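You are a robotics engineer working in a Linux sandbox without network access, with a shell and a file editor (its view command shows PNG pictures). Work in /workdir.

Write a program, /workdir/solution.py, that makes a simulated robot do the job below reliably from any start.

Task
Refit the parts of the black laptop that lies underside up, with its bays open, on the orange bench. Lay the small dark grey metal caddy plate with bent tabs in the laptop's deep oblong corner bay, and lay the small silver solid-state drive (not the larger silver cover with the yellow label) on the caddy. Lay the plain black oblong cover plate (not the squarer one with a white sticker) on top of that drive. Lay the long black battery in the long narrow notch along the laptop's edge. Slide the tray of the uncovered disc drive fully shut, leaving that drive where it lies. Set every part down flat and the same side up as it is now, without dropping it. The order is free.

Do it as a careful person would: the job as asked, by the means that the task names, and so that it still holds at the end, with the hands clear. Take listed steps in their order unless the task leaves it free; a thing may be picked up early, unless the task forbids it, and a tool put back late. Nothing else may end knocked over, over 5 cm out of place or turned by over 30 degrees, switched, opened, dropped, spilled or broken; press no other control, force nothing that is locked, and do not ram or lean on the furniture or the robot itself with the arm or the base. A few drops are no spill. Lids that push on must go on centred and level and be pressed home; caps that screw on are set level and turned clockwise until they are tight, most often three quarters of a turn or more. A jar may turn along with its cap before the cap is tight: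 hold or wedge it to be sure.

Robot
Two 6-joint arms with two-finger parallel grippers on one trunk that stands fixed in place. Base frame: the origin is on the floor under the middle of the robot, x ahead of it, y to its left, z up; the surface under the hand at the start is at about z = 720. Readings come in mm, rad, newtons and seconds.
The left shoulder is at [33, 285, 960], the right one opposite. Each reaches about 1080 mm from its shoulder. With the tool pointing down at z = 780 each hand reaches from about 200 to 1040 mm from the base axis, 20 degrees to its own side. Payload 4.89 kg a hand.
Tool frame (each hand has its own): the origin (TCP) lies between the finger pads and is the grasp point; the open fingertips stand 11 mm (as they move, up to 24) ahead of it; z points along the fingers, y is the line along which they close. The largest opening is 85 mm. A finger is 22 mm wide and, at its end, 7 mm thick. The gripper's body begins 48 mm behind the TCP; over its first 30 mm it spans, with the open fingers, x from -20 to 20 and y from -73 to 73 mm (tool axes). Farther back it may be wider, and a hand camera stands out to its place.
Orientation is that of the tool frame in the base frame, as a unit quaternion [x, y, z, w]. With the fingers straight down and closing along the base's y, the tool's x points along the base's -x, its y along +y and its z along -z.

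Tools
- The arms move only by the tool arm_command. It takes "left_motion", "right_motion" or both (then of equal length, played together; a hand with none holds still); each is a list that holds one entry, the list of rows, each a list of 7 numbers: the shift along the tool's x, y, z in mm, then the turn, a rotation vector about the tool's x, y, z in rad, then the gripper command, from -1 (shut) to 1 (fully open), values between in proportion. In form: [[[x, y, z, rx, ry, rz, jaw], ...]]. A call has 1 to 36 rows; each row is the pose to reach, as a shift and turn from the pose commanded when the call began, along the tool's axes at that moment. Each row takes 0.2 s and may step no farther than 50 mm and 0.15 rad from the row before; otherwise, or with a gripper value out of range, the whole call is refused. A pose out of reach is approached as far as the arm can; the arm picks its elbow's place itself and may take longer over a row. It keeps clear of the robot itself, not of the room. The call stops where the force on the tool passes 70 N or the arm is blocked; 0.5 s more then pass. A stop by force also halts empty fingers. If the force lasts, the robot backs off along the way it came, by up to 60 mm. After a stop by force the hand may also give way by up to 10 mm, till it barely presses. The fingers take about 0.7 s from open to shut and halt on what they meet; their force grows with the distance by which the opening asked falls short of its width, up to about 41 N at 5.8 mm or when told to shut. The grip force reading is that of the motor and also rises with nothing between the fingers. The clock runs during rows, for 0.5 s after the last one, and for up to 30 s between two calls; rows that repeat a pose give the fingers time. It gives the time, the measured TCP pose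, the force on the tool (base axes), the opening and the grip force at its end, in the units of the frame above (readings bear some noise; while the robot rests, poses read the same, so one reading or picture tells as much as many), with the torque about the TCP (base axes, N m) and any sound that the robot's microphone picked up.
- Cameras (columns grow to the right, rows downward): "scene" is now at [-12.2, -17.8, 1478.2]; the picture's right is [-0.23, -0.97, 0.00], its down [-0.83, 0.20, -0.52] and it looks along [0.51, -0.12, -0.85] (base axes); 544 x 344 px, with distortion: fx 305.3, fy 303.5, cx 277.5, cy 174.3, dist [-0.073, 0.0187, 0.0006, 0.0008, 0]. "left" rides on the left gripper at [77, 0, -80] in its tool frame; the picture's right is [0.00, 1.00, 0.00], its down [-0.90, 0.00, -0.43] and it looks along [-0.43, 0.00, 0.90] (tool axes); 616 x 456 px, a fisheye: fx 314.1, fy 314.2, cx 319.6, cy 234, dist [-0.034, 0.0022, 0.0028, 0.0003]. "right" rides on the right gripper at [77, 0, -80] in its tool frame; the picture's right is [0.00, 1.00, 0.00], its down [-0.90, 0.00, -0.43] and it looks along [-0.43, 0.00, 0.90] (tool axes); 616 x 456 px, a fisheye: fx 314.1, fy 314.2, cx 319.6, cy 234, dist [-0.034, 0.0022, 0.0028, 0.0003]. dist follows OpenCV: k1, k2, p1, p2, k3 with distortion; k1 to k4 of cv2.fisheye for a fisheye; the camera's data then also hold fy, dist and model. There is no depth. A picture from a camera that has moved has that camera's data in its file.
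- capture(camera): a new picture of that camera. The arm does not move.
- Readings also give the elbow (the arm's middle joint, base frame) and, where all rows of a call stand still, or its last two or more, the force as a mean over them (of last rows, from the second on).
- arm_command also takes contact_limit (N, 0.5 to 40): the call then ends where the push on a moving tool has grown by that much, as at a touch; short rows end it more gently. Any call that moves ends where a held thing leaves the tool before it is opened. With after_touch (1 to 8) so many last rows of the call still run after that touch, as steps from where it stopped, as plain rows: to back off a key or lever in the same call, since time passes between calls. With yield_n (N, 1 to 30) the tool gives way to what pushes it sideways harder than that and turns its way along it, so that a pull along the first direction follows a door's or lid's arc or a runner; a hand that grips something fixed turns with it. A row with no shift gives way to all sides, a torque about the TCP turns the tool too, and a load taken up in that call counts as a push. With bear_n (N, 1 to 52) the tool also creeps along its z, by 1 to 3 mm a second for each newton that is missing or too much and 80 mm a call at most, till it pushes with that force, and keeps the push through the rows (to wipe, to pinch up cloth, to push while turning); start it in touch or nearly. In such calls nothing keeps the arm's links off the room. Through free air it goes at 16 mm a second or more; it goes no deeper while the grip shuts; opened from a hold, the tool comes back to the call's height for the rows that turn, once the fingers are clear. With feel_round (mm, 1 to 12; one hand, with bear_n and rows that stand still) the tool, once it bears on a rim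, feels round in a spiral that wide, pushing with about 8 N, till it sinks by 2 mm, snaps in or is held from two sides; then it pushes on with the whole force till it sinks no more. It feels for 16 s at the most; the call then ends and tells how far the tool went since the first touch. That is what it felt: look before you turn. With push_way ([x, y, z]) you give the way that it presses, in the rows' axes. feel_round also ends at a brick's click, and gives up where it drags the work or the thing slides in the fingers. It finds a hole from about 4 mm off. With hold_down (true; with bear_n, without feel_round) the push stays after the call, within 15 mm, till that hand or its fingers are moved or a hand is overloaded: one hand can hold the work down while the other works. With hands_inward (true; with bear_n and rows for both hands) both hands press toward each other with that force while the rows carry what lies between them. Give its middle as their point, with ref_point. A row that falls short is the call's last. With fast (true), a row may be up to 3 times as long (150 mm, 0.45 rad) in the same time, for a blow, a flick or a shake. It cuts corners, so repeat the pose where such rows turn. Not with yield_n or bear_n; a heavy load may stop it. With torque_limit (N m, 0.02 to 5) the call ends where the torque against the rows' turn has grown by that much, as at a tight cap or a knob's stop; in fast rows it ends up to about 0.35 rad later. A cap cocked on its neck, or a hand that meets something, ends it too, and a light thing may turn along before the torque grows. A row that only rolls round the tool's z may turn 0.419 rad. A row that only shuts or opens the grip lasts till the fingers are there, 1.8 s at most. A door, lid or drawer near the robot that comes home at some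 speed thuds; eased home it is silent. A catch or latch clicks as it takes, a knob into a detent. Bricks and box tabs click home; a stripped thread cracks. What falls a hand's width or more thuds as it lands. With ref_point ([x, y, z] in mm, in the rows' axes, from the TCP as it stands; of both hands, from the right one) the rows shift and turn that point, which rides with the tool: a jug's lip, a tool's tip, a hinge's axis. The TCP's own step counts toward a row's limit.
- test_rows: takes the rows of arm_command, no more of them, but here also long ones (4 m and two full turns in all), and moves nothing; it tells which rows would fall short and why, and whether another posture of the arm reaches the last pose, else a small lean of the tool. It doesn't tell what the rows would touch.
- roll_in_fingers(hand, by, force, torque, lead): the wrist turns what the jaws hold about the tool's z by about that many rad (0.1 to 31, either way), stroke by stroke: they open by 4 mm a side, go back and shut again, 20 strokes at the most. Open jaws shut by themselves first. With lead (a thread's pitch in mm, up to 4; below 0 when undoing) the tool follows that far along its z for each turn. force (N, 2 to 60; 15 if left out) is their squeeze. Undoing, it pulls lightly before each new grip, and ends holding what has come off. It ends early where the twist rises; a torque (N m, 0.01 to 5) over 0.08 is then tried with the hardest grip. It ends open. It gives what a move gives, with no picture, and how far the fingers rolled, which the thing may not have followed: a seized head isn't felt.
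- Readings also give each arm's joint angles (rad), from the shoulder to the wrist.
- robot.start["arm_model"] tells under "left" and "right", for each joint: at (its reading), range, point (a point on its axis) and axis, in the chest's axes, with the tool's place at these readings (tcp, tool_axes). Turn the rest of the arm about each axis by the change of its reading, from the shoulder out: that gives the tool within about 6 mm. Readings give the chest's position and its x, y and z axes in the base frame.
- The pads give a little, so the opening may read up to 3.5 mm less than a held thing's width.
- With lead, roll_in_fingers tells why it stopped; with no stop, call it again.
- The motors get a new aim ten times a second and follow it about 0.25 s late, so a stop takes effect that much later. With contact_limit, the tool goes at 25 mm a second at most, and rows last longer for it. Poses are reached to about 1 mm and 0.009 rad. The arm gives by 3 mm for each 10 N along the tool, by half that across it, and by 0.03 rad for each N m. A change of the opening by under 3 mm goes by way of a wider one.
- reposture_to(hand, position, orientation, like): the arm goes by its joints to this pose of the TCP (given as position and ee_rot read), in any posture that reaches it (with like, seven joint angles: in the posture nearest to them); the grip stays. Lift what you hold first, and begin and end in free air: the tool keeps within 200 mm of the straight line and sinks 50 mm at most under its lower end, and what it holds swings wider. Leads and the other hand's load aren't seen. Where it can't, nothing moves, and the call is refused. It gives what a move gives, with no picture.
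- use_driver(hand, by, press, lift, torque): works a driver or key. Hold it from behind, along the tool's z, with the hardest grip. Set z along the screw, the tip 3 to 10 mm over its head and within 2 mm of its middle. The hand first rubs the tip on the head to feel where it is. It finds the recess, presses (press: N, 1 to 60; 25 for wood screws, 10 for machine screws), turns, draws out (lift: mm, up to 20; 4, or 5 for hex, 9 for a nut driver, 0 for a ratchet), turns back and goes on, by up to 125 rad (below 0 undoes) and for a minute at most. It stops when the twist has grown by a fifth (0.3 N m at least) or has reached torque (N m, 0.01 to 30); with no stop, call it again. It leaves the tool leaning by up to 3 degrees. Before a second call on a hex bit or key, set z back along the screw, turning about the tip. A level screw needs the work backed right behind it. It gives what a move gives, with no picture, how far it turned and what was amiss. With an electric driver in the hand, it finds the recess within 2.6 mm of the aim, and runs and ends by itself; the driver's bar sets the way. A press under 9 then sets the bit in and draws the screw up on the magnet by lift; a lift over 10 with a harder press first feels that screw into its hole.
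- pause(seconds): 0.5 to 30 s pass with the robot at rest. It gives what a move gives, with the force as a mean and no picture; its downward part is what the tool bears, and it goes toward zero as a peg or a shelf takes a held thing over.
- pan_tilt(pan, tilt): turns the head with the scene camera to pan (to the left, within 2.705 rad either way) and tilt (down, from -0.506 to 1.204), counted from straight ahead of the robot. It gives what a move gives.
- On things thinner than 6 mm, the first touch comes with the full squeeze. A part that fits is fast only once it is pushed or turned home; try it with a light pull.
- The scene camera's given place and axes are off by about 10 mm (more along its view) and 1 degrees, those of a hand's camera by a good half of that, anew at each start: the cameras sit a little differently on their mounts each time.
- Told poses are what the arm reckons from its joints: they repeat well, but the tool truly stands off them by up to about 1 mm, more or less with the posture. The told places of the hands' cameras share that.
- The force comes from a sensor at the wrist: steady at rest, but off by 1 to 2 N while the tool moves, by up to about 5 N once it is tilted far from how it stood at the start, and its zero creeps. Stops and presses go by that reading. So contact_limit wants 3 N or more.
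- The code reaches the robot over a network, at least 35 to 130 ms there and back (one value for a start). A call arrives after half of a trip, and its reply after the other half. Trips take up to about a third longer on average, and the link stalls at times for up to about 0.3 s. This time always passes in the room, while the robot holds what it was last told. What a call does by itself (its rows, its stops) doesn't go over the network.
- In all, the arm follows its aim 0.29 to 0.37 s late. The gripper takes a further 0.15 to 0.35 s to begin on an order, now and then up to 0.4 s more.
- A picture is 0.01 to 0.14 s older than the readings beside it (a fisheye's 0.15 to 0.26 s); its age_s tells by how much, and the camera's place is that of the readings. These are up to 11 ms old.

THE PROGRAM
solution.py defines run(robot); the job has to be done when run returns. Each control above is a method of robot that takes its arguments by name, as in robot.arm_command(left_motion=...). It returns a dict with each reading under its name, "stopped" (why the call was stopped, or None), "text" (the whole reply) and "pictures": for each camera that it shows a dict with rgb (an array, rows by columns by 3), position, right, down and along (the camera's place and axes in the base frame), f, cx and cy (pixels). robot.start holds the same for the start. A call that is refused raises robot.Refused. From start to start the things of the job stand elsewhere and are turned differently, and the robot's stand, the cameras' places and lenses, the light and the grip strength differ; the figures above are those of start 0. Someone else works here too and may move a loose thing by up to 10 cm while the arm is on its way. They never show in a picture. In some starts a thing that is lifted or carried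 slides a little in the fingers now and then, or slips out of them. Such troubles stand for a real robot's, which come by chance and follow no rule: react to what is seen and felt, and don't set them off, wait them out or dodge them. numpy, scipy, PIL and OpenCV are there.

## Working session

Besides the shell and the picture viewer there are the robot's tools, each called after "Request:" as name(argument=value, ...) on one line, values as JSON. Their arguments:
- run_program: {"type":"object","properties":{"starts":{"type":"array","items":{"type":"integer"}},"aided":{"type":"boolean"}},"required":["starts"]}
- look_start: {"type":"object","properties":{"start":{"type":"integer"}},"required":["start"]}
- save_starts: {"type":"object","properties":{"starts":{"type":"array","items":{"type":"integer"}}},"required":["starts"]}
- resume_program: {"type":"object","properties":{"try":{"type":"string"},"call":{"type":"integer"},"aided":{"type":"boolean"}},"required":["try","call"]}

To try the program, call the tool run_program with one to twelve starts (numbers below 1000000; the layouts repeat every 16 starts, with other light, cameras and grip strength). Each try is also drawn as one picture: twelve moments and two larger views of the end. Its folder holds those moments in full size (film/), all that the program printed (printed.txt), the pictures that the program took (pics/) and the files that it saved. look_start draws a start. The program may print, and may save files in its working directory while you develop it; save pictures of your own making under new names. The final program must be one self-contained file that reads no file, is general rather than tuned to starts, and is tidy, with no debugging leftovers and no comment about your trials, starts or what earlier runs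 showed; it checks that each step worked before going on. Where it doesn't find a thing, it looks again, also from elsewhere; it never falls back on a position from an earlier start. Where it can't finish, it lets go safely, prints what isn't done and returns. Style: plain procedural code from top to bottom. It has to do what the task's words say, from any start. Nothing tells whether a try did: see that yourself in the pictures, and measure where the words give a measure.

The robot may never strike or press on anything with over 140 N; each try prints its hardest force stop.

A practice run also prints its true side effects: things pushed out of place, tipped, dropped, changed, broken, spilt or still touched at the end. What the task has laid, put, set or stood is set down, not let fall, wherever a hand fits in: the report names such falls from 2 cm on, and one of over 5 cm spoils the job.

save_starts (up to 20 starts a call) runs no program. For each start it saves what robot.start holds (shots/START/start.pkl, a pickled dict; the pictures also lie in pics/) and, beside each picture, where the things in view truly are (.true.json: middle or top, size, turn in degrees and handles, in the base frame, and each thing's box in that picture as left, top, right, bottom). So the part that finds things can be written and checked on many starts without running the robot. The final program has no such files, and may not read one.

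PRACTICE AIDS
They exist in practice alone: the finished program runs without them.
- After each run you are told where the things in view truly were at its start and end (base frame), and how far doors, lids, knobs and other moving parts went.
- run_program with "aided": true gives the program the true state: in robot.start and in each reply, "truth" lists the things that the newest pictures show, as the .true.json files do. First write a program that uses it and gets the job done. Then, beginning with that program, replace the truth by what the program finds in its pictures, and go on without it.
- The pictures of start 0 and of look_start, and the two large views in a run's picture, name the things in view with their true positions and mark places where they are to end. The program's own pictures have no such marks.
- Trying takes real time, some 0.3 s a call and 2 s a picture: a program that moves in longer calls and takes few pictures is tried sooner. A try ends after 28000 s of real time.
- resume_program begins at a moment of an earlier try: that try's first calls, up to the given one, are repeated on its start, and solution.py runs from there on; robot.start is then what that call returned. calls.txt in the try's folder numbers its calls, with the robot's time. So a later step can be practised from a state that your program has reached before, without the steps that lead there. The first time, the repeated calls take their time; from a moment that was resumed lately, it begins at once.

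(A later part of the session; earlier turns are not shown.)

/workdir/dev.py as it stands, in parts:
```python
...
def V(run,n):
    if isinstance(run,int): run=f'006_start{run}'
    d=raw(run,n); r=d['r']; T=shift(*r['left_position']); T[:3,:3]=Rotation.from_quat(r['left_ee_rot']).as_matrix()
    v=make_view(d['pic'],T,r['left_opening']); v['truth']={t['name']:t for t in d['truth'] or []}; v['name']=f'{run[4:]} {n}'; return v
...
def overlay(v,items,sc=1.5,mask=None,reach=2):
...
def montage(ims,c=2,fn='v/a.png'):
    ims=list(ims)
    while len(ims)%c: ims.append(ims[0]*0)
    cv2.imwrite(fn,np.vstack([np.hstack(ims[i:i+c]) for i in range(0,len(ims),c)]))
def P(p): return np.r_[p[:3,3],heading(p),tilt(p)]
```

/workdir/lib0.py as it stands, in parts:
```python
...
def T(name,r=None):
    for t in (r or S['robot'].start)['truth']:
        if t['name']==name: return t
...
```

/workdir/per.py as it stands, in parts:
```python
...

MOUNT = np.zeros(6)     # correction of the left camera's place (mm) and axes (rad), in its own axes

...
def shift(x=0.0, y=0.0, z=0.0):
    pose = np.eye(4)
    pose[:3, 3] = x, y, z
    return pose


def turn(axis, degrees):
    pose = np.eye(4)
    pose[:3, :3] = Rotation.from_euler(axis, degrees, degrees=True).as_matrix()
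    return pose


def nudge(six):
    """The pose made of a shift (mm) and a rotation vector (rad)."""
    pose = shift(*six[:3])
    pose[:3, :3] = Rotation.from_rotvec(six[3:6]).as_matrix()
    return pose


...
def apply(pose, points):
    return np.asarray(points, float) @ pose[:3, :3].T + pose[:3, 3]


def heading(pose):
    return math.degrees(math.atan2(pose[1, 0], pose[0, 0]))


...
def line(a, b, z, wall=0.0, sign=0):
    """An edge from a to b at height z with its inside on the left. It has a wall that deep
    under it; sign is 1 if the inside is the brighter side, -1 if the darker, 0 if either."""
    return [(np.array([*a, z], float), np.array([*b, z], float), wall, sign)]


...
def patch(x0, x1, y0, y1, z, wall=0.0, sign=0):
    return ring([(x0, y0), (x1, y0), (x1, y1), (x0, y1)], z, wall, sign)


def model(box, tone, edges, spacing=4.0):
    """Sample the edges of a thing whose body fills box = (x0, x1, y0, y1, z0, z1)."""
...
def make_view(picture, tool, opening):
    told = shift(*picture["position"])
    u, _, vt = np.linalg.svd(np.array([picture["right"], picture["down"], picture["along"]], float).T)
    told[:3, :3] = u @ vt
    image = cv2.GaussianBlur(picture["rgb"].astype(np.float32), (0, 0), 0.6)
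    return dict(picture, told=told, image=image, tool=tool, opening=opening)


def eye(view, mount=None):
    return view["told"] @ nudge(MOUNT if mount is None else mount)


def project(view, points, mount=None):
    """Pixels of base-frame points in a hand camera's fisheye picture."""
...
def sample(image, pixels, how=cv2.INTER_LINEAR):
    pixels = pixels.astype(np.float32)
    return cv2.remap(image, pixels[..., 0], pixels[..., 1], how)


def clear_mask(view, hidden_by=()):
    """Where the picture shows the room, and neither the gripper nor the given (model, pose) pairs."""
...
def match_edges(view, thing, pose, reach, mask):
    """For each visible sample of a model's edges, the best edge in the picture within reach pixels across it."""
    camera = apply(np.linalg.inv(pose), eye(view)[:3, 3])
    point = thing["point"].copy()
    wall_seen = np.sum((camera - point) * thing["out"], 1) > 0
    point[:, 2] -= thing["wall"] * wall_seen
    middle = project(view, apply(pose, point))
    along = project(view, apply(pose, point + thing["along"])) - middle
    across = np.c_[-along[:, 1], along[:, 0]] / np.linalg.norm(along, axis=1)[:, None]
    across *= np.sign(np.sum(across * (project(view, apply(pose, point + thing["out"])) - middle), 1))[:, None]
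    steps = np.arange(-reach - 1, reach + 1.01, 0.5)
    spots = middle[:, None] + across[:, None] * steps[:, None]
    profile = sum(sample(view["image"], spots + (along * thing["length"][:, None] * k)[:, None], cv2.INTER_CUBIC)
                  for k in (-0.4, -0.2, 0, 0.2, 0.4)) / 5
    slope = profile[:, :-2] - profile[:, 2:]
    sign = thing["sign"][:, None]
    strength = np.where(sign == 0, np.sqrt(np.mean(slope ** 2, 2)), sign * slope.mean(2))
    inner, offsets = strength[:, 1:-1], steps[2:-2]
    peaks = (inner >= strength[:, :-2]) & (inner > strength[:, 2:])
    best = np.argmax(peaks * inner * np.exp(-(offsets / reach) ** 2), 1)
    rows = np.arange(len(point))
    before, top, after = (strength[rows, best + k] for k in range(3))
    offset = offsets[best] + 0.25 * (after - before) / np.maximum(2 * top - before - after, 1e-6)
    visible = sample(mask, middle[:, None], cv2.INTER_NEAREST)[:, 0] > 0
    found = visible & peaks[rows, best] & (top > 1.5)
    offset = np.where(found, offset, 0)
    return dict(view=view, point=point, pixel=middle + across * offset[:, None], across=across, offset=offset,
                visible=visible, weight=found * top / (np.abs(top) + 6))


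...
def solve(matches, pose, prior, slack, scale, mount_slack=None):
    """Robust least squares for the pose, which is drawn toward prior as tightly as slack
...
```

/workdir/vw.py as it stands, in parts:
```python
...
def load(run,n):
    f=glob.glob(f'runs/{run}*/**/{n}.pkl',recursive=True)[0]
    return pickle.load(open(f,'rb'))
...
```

View /workdir/v/a.png

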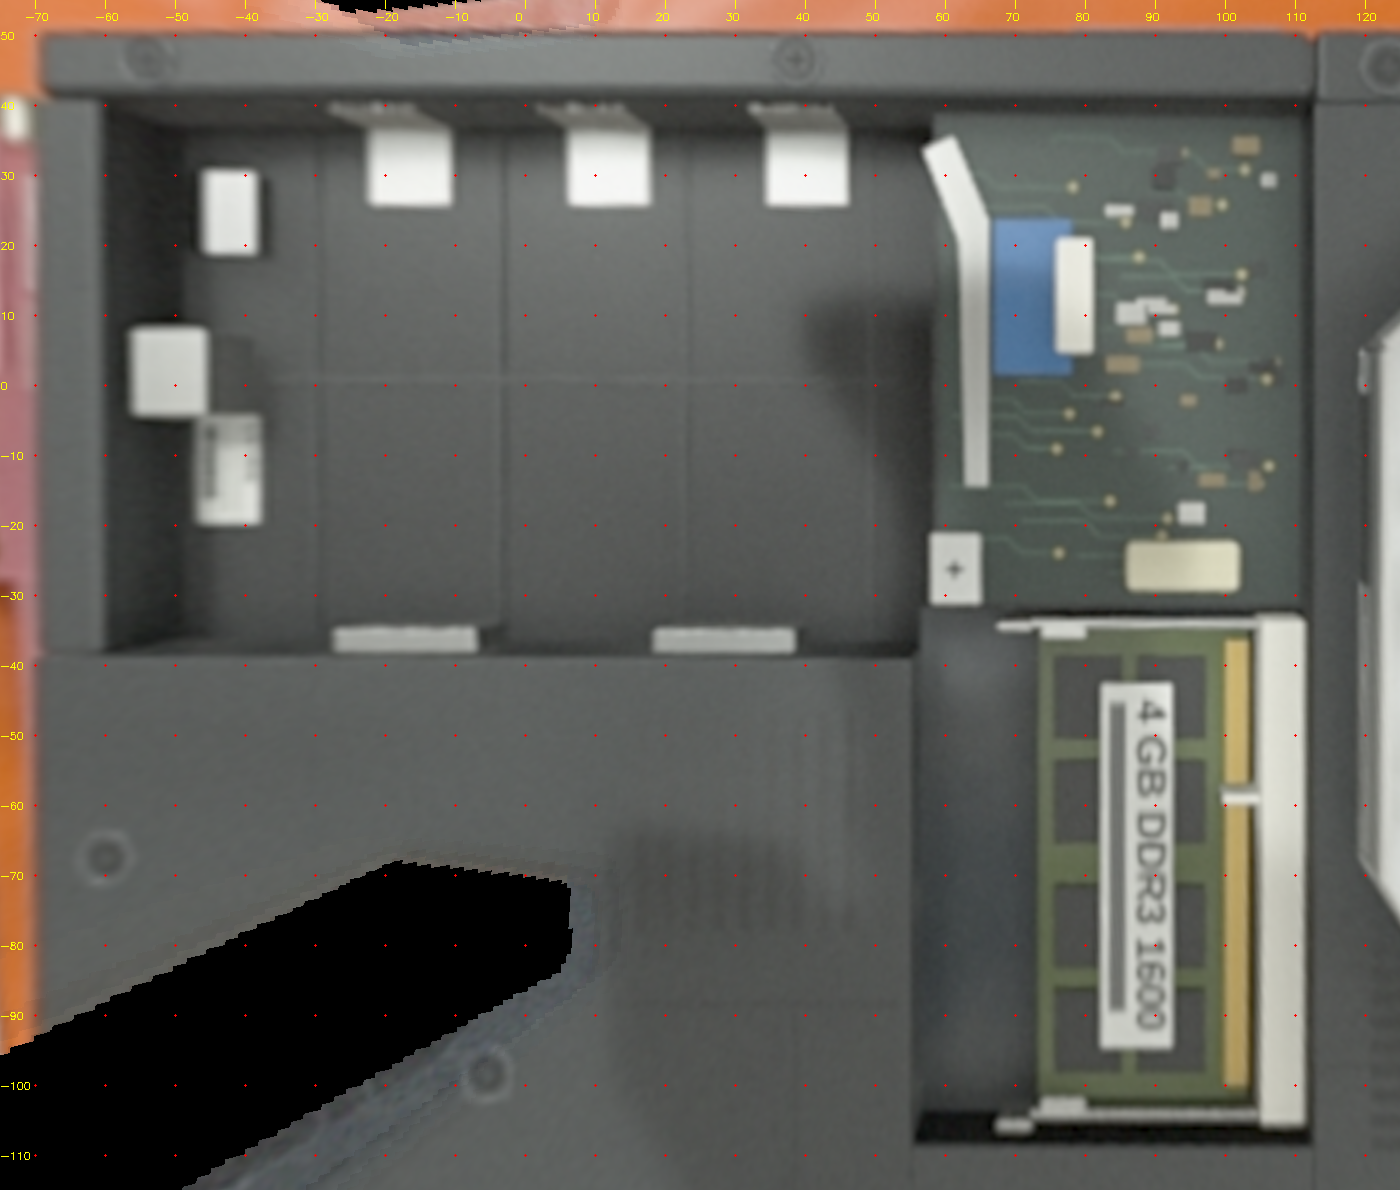

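View /workdir/v/b.png

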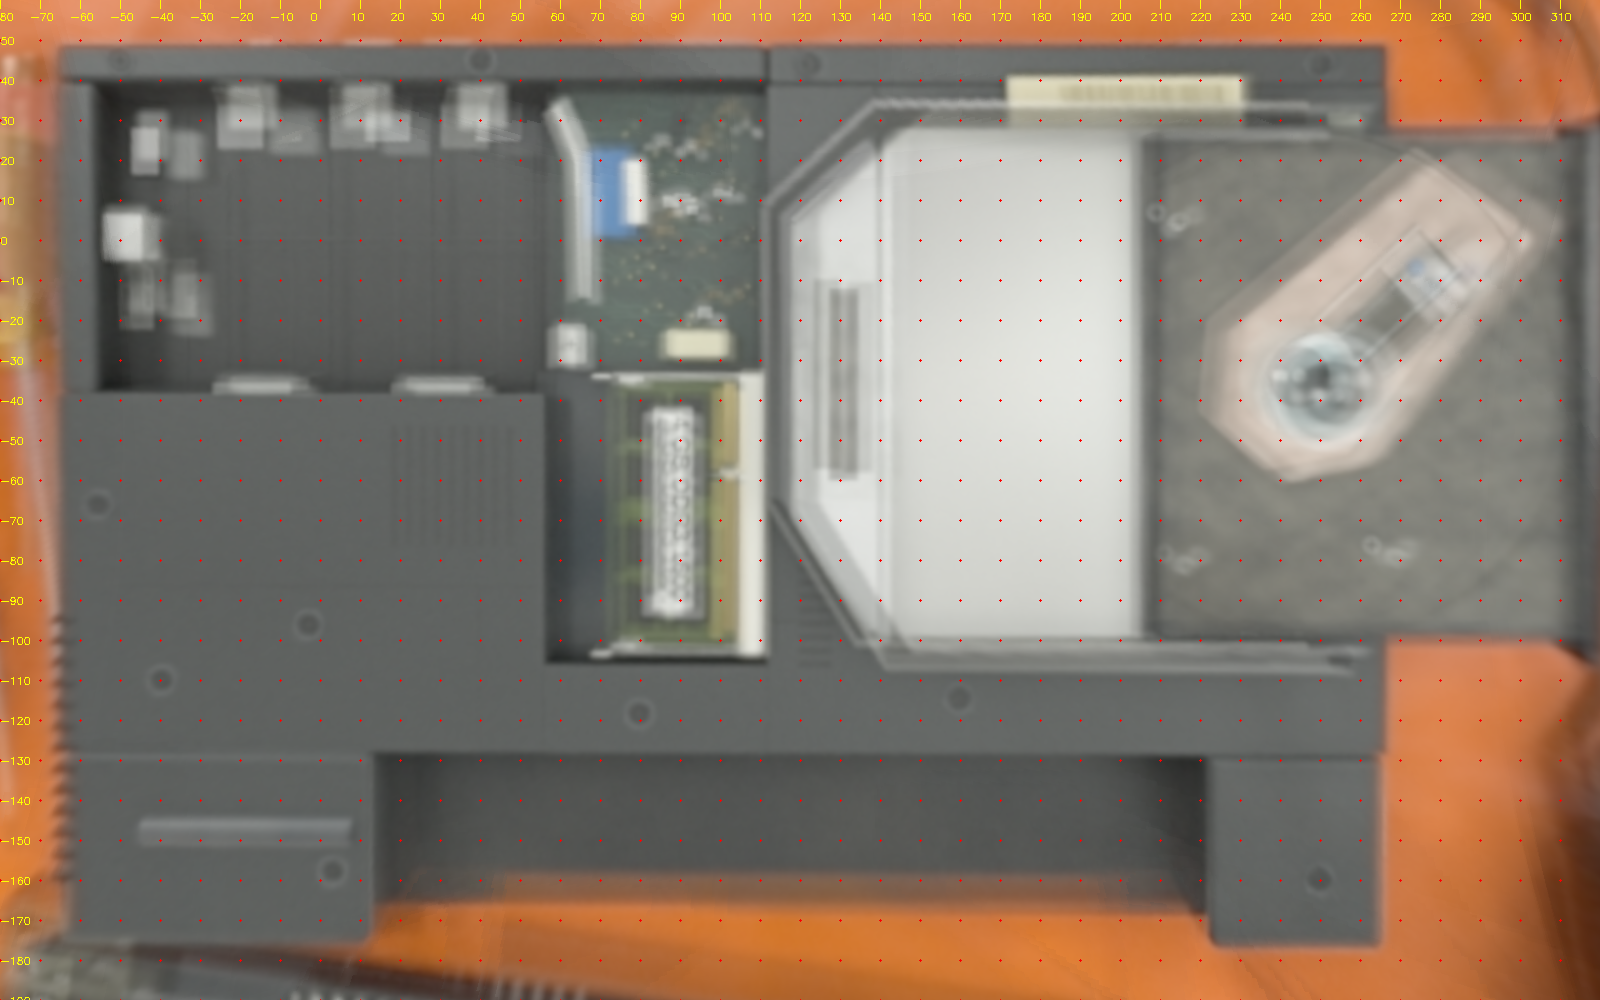

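```bash
cd /workdir; cat > bun.py <<'EOF'
from dev import *
def edges_of(spec):
    E=[];tag=[]
    for k,s in enumerate(spec):
        if s['t']=='patch':
            es=patch(*s['c'],s['z'],s['wall'],s['sign'])
            for j in s.get('use',range(4)): E.append(es[j]); tag.append((k,j))
        else:
            E+=line(s['c'][:2],s['c'][2:],s['z'],s['wall'],s['sign']); tag.append((k,0))
    return E,tag
def PA(name,x0,x1,y0,y1,z,sign=1,wall=0,use=(0,1,2,3),**k): return dict(t='patch',name=name,c=[x0,x1,y0,y1],z=z,sign=sign,wall=wall,use=use,**k)
def LI(name,ax,ay,bx,by,z,sign=0,wall=0,**k): return dict(t='line',name=name,c=[ax,ay,bx,by],z=z,sign=sign,wall=wall,**k)
def bundle(spec,box,groups,iters=(4,3,2,2,2),free_mount=True,view_sig=(0.3,0.0005),pose_sig=(30,30,30,1e-5,1e-5,0.1),spacing=3,usebias=True,verbose=True):
    """groups: dict(mount, pose, views=[(view,hidden)])"""
    for g in groups: g.setdefault('bias',0.); g['m0']=g.get('m0',g['mount'].copy())
    for it,reach in enumerate(iters):
        E,tag=edges_of(spec); M=model(box,'grey',E,spacing); ne=len(E); ns=len(spec); tk=np.array([t[0] for t in tag])
        nv=sum(len(g['views']) for g in groups); N=ne+2*ns+13*len(groups)+6*nv
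        rows=[];iv=0
        for ig,g in enumerate(groups):
            for v,hid in g['views']:
                v.setdefault('d',np.zeros(6)); per.MOUNT[:]=g['mount']+v['d']
                m=match_edges(v,M,g['pose'],reach,clear_mask(v,hid)); ok=m['weight']>0
                Pw=apply(g['pose'],m['point']); p0=project(v,Pw); r=np.sum((p0-m['pixel'])*m['across'],1)+g['bias']*M['sign']
                G=np.stack([np.sum((project(v,Pw+0.01*e)-p0)*m['across'],1)/0.01 for e in np.eye(3)],1)
                e=eye(v); A=e[:3,:3]; Jm=np.c_[-G@A,-np.cross(Pw-e[:3,3],G)@A]
                Go=G@g['pose'][:3,:3]; Jp=np.c_[Go,np.cross(m['point'],Go)]
                J=np.zeros((len(r),N)); ii=np.arange(len(r)); seen=m['point'][:,2]<M['point'][:,2]
                J[ii,M['edge']]=np.sum(Go*M['out'],1); J[ii,ne+tk[M['edge']]]=Go[:,2]; J[ii,ne+ns+tk[M['edge']]]=-Go[:,2]*seen
                o=ne+2*ns+13*ig; J[:,o:o+6]=Jm; J[:,o+6:o+12]=Jp; J[:,o+12]=M['sign']
                o=ne+2*ns+13*len(groups)+6*iv; J[:,o:o+6]=Jm; iv+=1
                from scipy.sparse import csr_matrix
                rows.append((csr_matrix(J[ok]),r[ok],m['weight'][ok],M['edge'][ok],M['edge'][m['visible']]))
        from scipy.sparse import vstack,diags
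        J=vstack([a[0] for a in rows]).tocsr(); r,w0,ed,vis=(np.concatenate([a[k] for a in rows]) for k in (1,2,3,4))
        sig=[1e-3 if t[1] in spec[t[0]].get('fix',()) else 0.7 for t in tag]+[1e-3 if s.get('fz') else 1 for s in spec]+[1e-3 if s.get('fw') else 2 for s in spec]; x0=[0]*len(sig)
        for g in groups:
            sig+=([8]*3+[0.02]*3 if free_mount else [1e-4]*3+[1e-7]*3)+list(pose_sig)+[1 if usebias else 1e-4]; x0+=list(g['mount'] if free_mount else np.zeros(6))+[0]*7
        for g in groups:
            for v,_ in g['views']: sig+=[view_sig[0]]*3+[view_sig[1]]*3; x0+=list(v['d'])
        sig=np.array(sig);x0=np.array(x0); x=np.zeros(N)
        for k in range(5):
            res=r+J@x; w=w0/(1+(res/(reach/3))**2)**2
            x=-np.linalg.solve((J.T@diags(w)@J).toarray()+np.diag(sig**-2),J.T@(w*r)+x0/sig**2)
        res=r+J@x
        for e,(k,j) in enumerate(tag):
            s=spec[k]
            if s['t']=='patch': idx,sg=[(2,-1),(1,1),(3,1),(0,-1)][j]; s['c'][idx]+=sg*x[e]
            else:
                a=np.array(s['c'],float); t=a[2:]-a[:2]; t/=np.linalg.norm(t); s['c']=list(a+np.tile([t[1],-t[0]],2)*x[e])
        for k,s in enumerate(spec):
            s['z']+=x[ne+k]
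            if s['wall']: s['wall']=max(0.01,s['wall']+x[ne+ns+k])
        iv=0
        for ig,g in enumerate(groups):
            o=ne+2*ns+13*ig; g['mount']=g['mount']+x[o:o+6]; g['pose']=g['pose']@nudge(x[o+6:o+12]); g['bias']+=x[o+12]
            for v,_ in g['views']: o=ne+2*ns+13*len(groups)+6*iv; v['d']=v['d']+x[o:o+6]; iv+=1
        if verbose: print(it,len(r),'mad',np.median(np.abs(res)).round(3),'step',np.abs(x[:ne+2*ns]).max().round(2))
    for k,s in enumerate(spec):
        es=[e for e,t in enumerate(tag) if t[0]==k]
        print(f"{s['name']:10s}",np.array(s['c']),f"z {s['z']:.2f} w {s['wall']:.1f} |",' '.join(f"{np.median(np.abs(res[ed==e])) if (ed==e).any() else 9:.2f}/{(w0*(np.abs(res)<0.7))[ed==e].sum()/max(1,(vis==e).sum()):.2f}" for e in es))
    return M
EOF
cat > t4.py <<'EOF'
from bun import *
spec=[LI('near',265,49,-65,49,0,0,30,fz=1),LI('left',-65,49,-65,-90,0,0,30,fz=1),LI('right',265,-175,265,-108,0,0,30,fz=1),
 LI('far1',-62,-177,10,-177,0,0,30,fz=1),LI('far2',224,-177,264,-177,0,0,30,fz=1),LI('nfloor',30,-177,205,-177,-17,0,13,fz=1),
 PA('notch',14,222,-172,-128.5,0,-1,use=(1,2,3),fz=1),
 LI('rimend',-56,38,-56,-38,0,-1,fz=1,fix=(0,)),LI('rimnear',110,38.5,-55,38.5,0,-1,fz=1,fix=(0,)),LI('rimfar',-55,-38.5,55,-38.5,0,-1,fz=1),
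 LI('ramside',56,-39,56,-104,0,-1,fz=1),LI('ramfar',57,-105,70,-105,0,-1,fz=1),LI('rimend2',111.5,-30,111.5,38,0,-1,fz=1),
 PA('pad1',-27.7,-15.7,27,37,-12.5,use=(0,1,3)),PA('pad2',2.3,14.3,27,37,-12.5,use=(0,1,3)),PA('pad3',32.3,44.3,27,37,-12.5,use=(0,1,3)),
 PA('pad4',-50,-42.5,19,31,-10),PA('post',-55.5,-45.5,-5,7,-6),
 LI('ribbon1',62.3,20,62.3,-14,-4,1),LI('ribbon2',66,-14,66,0,-4,1),
 PA('blue',66.5,78,1.5,23.5,-4.5,0,use=(0,2)),PA('white',75.5,81,4.5,21,-4),PA('cream',85.7,102,-29.5,-22.3,-4),PA('plate',57.7,65,-31.3,-21,-4),
 PA('label',82,92.5,-94.7,-42.7,-5),PA('socket',104.5,111.2,-105,-33.3,-2.5,use=(0,1,2,3)),LI('gold',99.8,-37,99.8,-99,-5,1),LI('ram',73,-38,73,-100,-5,1),
 PA('sticker',172,231,36,41,0,use=(2,),fz=1)]
box=(-65,265,-177,49,-32,0)
cal=pickle.load(open('cal.pkl','rb'))
DR=dict(box=(112,312,-103,32,0,10))
groups=[]
for s in (17,18,19,20,21,23):
    m,p=cal[s]; p=shift(*p[:3,3])@turn('z',heading(p))@shift(0,0.5,0)
    groups.append(dict(s=s,mount=m,pose=p,views=[(V(s,f'cal{i}'),[(DR,p)]) for i in range(5)]))
p=shift(640,-74,752)@turn('z',95); fx=np.load('fixL0.npy')
groups.append(dict(s=0,mount=fx,pose=p,views=[(V('003_start0',n),[(DR,p)]) for n in 'lap1 lap2 bay bay2 bay3 bay4 bbay bbay2 bbay3 bbay4'.split()]))
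M=bundle(spec,box,groups,iters=(6,5,4,3,3,2,2,2,2))
for g in groups: print(g['s'],P(g['pose']),g['mount'][:3],g['mount'][3:]*1e3,round(g['bias'],2),np.array([v['d'][:3] for v,_ in g['views']]).std(0))
pickle.dump((spec,{g['s']:(g['mount'],g['pose']) for g in groups}),open('lap.pkl','wb'))
g=groups[1]; per.MOUNT[:]=g['mount']
montage([overlay(v,[(M,g['pose'])],1.5,clear_mask(v,h)) for v,h in g['views'][1:]])
EOF
python3 t4.py
```

```text
0 23027 mad 0.209 step 5.94
1 22813 mad 0.196 step 0.91
2 22742 mad 0.192 step 1.0
3 22594 mad 0.187 step 0.48
4 22509 mad 0.187 step 0.42
5 22350 mad 0.182 step 0.23
6 22329 mad 0.18 step 0.13
7 22309 mad 0.179 step 0.13
8 22295 mad 0.18 step 0.12
near       [265.    46.26 -65.    46.26] z -0.00 w 30.5 | 0.12/0.78
left       [-65.06  49.   -65.06 -90.  ] z 0.00 w 30.0 | 0.35/0.57
right      [ 267.76 -175.    267.76 -108.  ] z -0.00 w 30.0 | 0.43/0.58
far1       [ -62.   -180.67   10.   -180.67] z 0.00 w 27.2 | 0.34/0.54
far2       [ 224.   -179.65  264.   -179.65] z -0.00 w 30.6 | 0.26/0.66
nfloor     [  30.   -180.52  205.   -180.52] z -17.00 w 6.6 | 0.11/0.79
notch      [  14.27  224.08 -172.   -131.01] z 0.00 w 0.0 | 0.67/0.31 0.20/0.58 0.41/0.43
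rimend     [-56.  38. -56. -38.] z -0.00 w 0.0 | 0.18/0.70
rimnear    [110.   38.5 -55.   38.5] z 0.00 w 0.0 | 0.44/0.45
rimfar     [-55.   -41.47  55.   -41.47] z 0.00 w 0.0 | 0.25/0.45
ramside    [  57.41  -39.     57.41 -104.  ] z 0.00 w 0.0 | 0.17/0.60
ramfar     [  57.   -109.53   70.   -109.53] z 0.00 w 0.0 | 0.17/0.71
rimend2    [113.95 -30.   113.95  38.  ] z 0.00 w 0.0 | 0.31/0.61
pad1       [-26.12 -14.46  25.03  37.  ] z -11.75 w 0.0 | 0.12/0.91 0.13/0.88 0.12/0.88
pad2       [ 3.81 15.52 25.04 37.  ] z -11.85 w 0.0 | 0.13/0.91 0.11/0.88 0.14/0.89
pad3       [33.78 45.56 25.01 37.  ] z -11.84 w 0.0 | 0.14/0.91 0.12/0.87 0.18/0.80
pad4       [-48.23 -41.48  17.07  28.74] z -8.62 w 0.0 | 0.12/0.91 0.13/0.92 0.12/0.92 0.10/0.92
post       [-54.12 -44.43  -7.02   4.8 ] z -3.56 w 0.0 | 0.13/0.90 0.14/0.91 0.17/0.92 0.10/0.91
ribbon1    [ 64.22  20.    64.22 -14.  ] z -4.55 w 0.0 | 0.31/0.78
ribbon2    [ 67.66 -14.    67.66   0.  ] z -4.54 w 0.0 | 0.13/0.89
blue       [66.5  78.   -1.15 20.85] z -3.70 w 0.0 | 0.16/0.73 0.11/0.71
white      [77.91 82.66  1.97 17.78] z -2.72 w 0.0 | 0.11/0.90 0.11/0.91 0.16/0.90 0.12/0.88
cream      [ 87.98 103.44 -31.79 -25.35] z -3.00 w 0.0 | 0.14/0.89 0.15/0.89 0.19/0.88 0.15/0.86
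plate      [ 59.85  66.59 -33.95 -24.24] z -3.76 w 0.0 | 0.08/0.90 0.16/0.88 0.15/0.90 0.13/0.90
label      [ 84.19  94.33 -97.63 -45.71] z -3.95 w 0.0 | 0.13/0.91 0.14/0.90 0.15/0.91 0.17/0.89
socket     [ 106.96  112.63 -107.08  -36.18] z -1.70 w 0.0 | 0.12/0.92 0.02/0.90 0.23/0.84 0.16/0.82
gold       [102.33 -37.   102.33 -99.  ] z -4.95 w 0.0 | 0.16/0.80
ram        [  75.36  -38.     75.36 -100.  ] z -4.97 w 0.0 | 0.15/0.61
sticker    [172.   231.    36.    37.63] z 0.00 w 0.0 | 0.12/0.90
17 [ 588.31 -126.22  753.18   95.01    0.  ] [-4.68 -2.28  1.45] [-1.   -0.77  0.23] 0.43 [0.06 0.17 0.2 ]
18 [637.55 -76.66 751.19  94.87   0.  ] [-0.64  3.05  0.51] [  5.94   5.2  -17.24] 0.45 [0.07 0.1  0.16]
19 [ 637.41 -127.26  752.66   95.06    0.  ] [-4.12 -4.85  2.43] [ 3.5  -5.23  1.14] 0.35 [0.07 0.12 0.12]
20 [587.39 -76.49 752.21  95.21   0.  ] [ 2.19 -0.52 -1.57] [4.65 2.65 7.09] 0.31 [0.03 0.11 0.15]
21 [638.01 -77.2  751.09  95.     0.  ] [ 2.59  2.28 -0.46] [ 6.88 -2.27 -0.26] 0.41 [0.03 0.11 0.19]
23 [587.82 -76.67 749.13  94.99   0.  ] [ 8.72 -9.23  1.48] [9.44 9.79 3.41] 0.35 [0.14 0.12 0.16]
0 [639.05 -76.27 749.93  95.1    0.  ] [ 1.19 -5.62  3.52] [-10.03  -1.21   2.23] 0.35 [0.15 0.17 0.17]
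```

View /workdir/v/a.png

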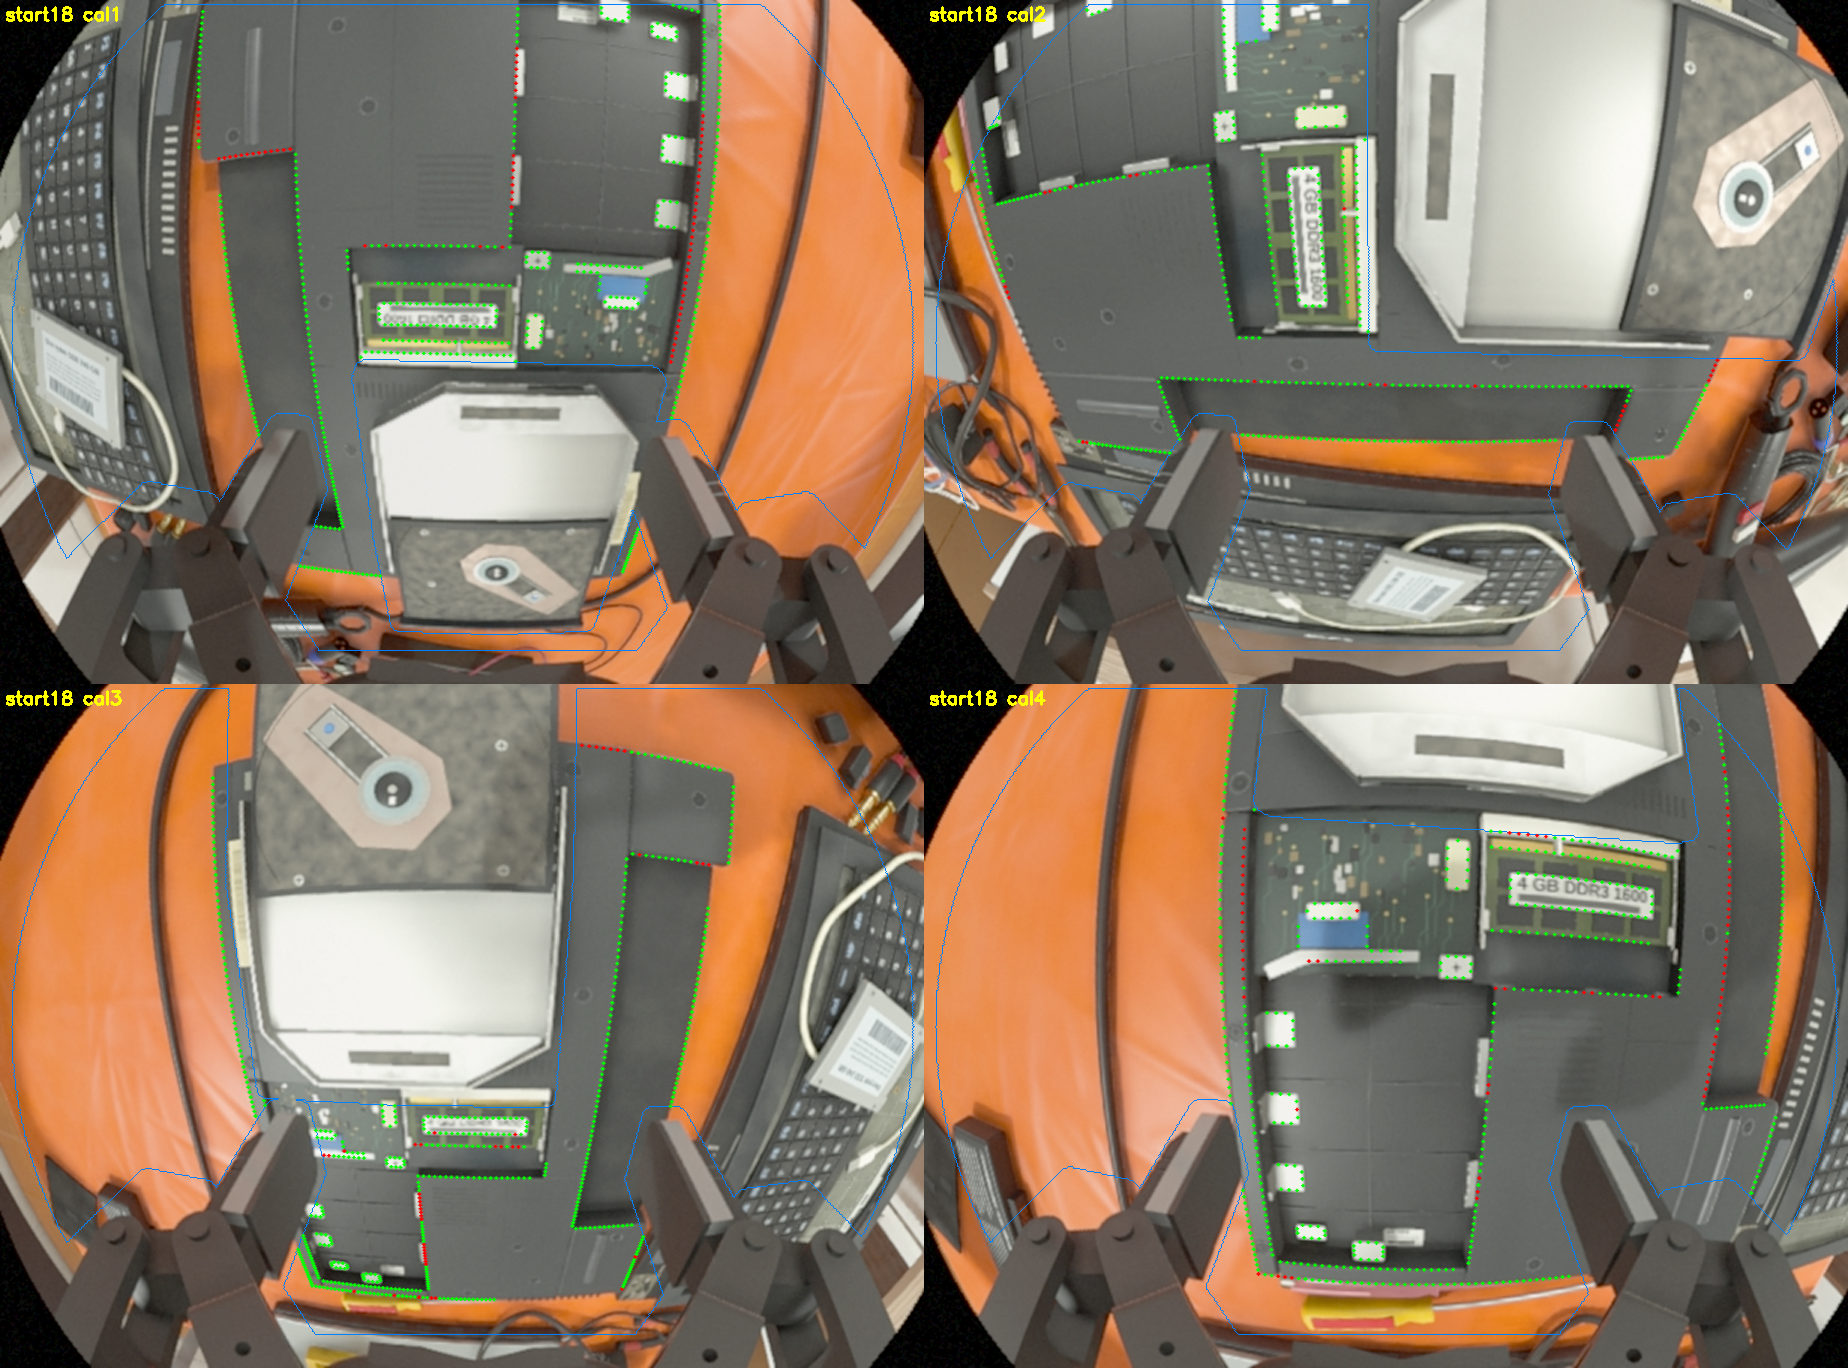

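```bash
cd /workdir; python3 - <<'EOF'
s=open('per.py').read()
s=s.replace("""    image = cv2.GaussianBlur(picture["rgb"].astype(np.float32), (0, 0), 0.6)
    return dict(picture, told=told, image=image, tool=tool, opening=opening)""","""    light = cv2.GaussianBlur((picture["rgb"].astype(np.float32) / 255) ** GAMMA, (0, 0), 0.6)
    return dict(picture, told=told, light=light, image=255 * light ** (1 / GAMMA), tool=tool, opening=opening)""")
s=s.replace("""sample(view["image"], spots +""","""sample(view["light"], spots +""")
s=s.replace("""    visible = sample(mask, middle[:, None], cv2.INTER_NEAREST)[:, 0] > 0
    found = visible & peaks[rows, best] & (top > 1.5)
""","""    contrast = 255 / GAMMA * top / np.maximum(profile[rows, best + 2].mean(1), 0.004) ** (1 - 1 / GAMMA)
    visible = sample(mask, middle[:, None], cv2.INTER_NEAREST)[:, 0] > 0
    found = visible & peaks[rows, best] & (contrast > 1.5)
""")
s=s.replace("weight=found * top / (np.abs(top) + 6))","weight=found * contrast / (np.abs(contrast) + 6))")
s=s.replace("2 * top - before - after, 1e-6","2 * top - before - after, 1e-9")
s=s.replace("MOUNT = np.zeros(6) ","GAMMA = 2.2\nMOUNT = np.zeros(6) ")
open('per.py','w').write(s)
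EOF
cat > t5.py <<'EOF'
from bun import *
import sys
per.GAMMA=float(sys.argv[1])
spec,cal=pickle.load(open('lap.pkl','rb'))
for s in spec:
    s.pop('fix',None)
    if s['name'] in('rimnear','rimend','rimfar','notch','ramside','near','left','far2','nfloor'): s['fz']=0
box=(-65,265,-177,49,-32,0); DR=dict(box=(118,312,-103,30,0,10))
groups=[]
for s,(m,p) in cal.items():
    vs=[V(s,f'cal{i}') for i in range(5)] if s else [V('003_start0',n) for n in 'lap1 lap2 bay bay2 bay3 bay4 bbay bbay2 bbay3 bbay4'.split()]
    groups.append(dict(s=s,mount=m,pose=p,views=[(v,[(DR,p)]) for v in vs]))
M=bundle(spec,box,groups,iters=(3,3,2,2,2))
for g in groups: print(g['s'],P(g['pose']),g['mount'][:3],g['mount'][3:]*1e3,round(g['bias'],2),np.array([v['d'][:3] for v,_ in g['views']]).std(0))
pickle.dump((spec,{g['s']:(g['mount'],g['pose']) for g in groups}),open('lap2.pkl','wb'))
EOF
python3 t5.py 3.0 | tail -7; python3 t5.py 2.2
```

```text
17 [ 588.5  -126.36  753.03   95.11    0.  ] [-4.5  -2.05  1.51] [ 0.17 -1.47 -1.32] -0.1 [0.08 0.15 0.15]
18 [637.7  -76.81 751.2   94.97   0.  ] [-0.57  3.31  0.4 ] [  6.97   4.98 -18.59] -0.04 [0.09 0.08 0.11]
19 [ 637.56 -127.43  752.72   95.16    0.  ] [-4.04 -4.57  2.21] [ 4.58 -5.59 -0.01] -0.07 [0.09 0.1  0.06]
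20 [587.48 -76.62 752.13  95.27   0.  ] [ 2.26 -0.28 -1.71] [5.73 2.28 6.43] -0.08 [0.04 0.09 0.11]
21 [638.11 -77.32 751.11  95.07   0.  ] [ 2.67  2.54 -0.6 ] [ 7.91 -2.61 -1.25] -0.06 [0.04 0.1  0.16]
23 [587.93 -76.85 749.53  95.09   0.  ] [ 8.76 -8.76  0.97] [10.77  9.58  2.18] -0.03 [0.14 0.11 0.11]
0 [639.07 -76.28 749.74  95.1    0.  ] [ 1.25 -5.55  3.46] [-9.6  -1.48  2.71] -0.09 [0.17 0.16 0.24]
0 23569 mad 0.179 step 3.39
1 23610 mad 0.173 step 1.47
2 23345 mad 0.167 step 0.76
3 23337 mad 0.165 step 0.59
4 23339 mad 0.165 step 0.52
near       [265.    46.84 -65.    46.84] z -0.52 w 29.0 | 0.11/0.82
left       [-65.51  49.   -65.51 -90.  ] z -0.00 w 30.0 | 0.32/0.57
right      [ 268.01 -175.    268.01 -108.  ] z -0.00 w 30.0 | 0.35/0.57
far1       [ -62.   -180.63   10.   -180.63] z 0.00 w 25.3 | 0.30/0.59
far2       [ 224.   -180.77  264.   -180.77] z -0.90 w 26.8 | 0.10/0.81
nfloor     [  30.   -181.26  205.   -181.26] z -17.27 w 0.4 | 0.10/0.84
notch      [  14.71  223.81 -172.   -130.94] z 0.77 w 0.0 | 0.65/0.30 0.17/0.58 0.54/0.41
rimend     [-56.27  38.   -56.27 -38.  ] z -0.15 w 0.0 | 0.21/0.68
rimnear    [110.    38.68 -55.    38.68] z -0.07 w 0.0 | 0.41/0.47
rimfar     [-55.   -41.29  55.   -41.29] z 0.37 w 0.0 | 0.22/0.44
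ramside    [  57.58  -39.     57.58 -104.  ] z 0.58 w 0.0 | 0.15/0.58
ramfar     [  57.   -109.59   70.   -109.59] z 0.00 w 0.0 | 0.17/0.66
rimend2    [114.02 -30.   114.02  38.  ] z 0.00 w 0.0 | 0.26/0.48
pad1       [-26.15 -14.46  25.1   37.  ] z -11.68 w 0.0 | 0.09/0.90 0.12/0.87 0.12/0.86
pad2       [ 3.81 15.56 25.07 37.  ] z -11.66 w 0.0 | 0.10/0.90 0.10/0.87 0.12/0.87
pad3       [33.85 45.57 25.03 37.  ] z -11.65 w 0.0 | 0.11/0.90 0.13/0.85 0.26/0.77
pad4       [-48.2  -41.52  17.18  28.82] z -8.57 w 0.0 | 0.10/0.90 0.10/0.91 0.12/0.90 0.12/0.90
post       [-54.16 -44.45  -6.89   4.81] z -3.45 w 0.0 | 0.11/0.88 0.11/0.89 0.11/0.90 0.08/0.89
ribbon1    [ 64.23  20.    64.23 -14.  ] z -4.32 w 0.0 | 0.31/0.78
ribbon2    [ 67.73 -14.    67.73   0.  ] z -4.34 w 0.0 | 0.11/0.88
blue       [66.5  78.   -0.96 20.79] z -3.71 w 0.0 | 0.13/0.74 0.13/0.74
white      [77.91 82.69  1.98 17.81] z -2.50 w 0.0 | 0.10/0.89 0.11/0.90 0.15/0.89 0.10/0.87
cream      [ 88.03 103.43 -31.75 -25.36] z -2.80 w 0.0 | 0.12/0.88 0.12/0.88 0.17/0.87 0.11/0.85
plate      [ 59.91  66.63 -33.93 -24.21] z -3.54 w 0.0 | 0.09/0.89 0.15/0.89 0.15/0.89 0.13/0.89
label      [ 84.14  94.39 -97.63 -45.73] z -3.75 w 0.0 | 0.12/0.90 0.14/0.88 0.12/0.90 0.19/0.85
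socket     [ 106.94  112.66 -107.07  -36.15] z -1.63 w 0.0 | 0.11/0.90 0.12/0.89 0.16/0.88 0.14/0.83
gold       [102.28 -37.   102.28 -99.  ] z -4.82 w 0.0 | 0.15/0.76
ram        [  75.25  -38.     75.25 -100.  ] z -4.71 w 0.0 | 0.19/0.61
sticker    [172.   231.    36.    37.81] z 0.00 w 0.0 | 0.11/0.87
17 [ 588.44 -126.29  752.84   95.07    0.  ] [-4.51 -2.15  1.62] [-0.06 -1.46 -0.7 ] 0.03 [0.08 0.16 0.16]
18 [637.67 -76.75 750.96  94.94   0.  ] [-0.56  3.2   0.55] [  6.77   4.92 -18.15] 0.08 [0.09 0.08 0.11]
19 [ 637.52 -127.36  752.47   95.13    0.  ] [-4.02 -4.68  2.41] [ 4.4  -5.68  0.4 ] 0.03 [0.08 0.11 0.06]
20 [587.46 -76.57 751.96  95.25   0.  ] [ 2.26 -0.37 -1.58] [5.49 2.3  6.66] 0.0 [0.04 0.09 0.12]
21 [638.1  -77.27 750.9   95.06   0.  ] [ 2.67  2.42 -0.46] [ 7.66 -2.58 -1.04] 0.05 [0.04 0.09 0.17]
23 [587.91 -76.78 749.22  95.06   0.  ] [ 8.78 -8.92  1.21] [10.48  9.54  2.49] 0.06 [0.14 0.11 0.12]
0 [639.09 -76.26 749.66  95.09   0.  ] [ 1.24 -5.5   3.49] [-9.42 -1.47  2.68] 0.02 [0.17 0.17 0.23]
```

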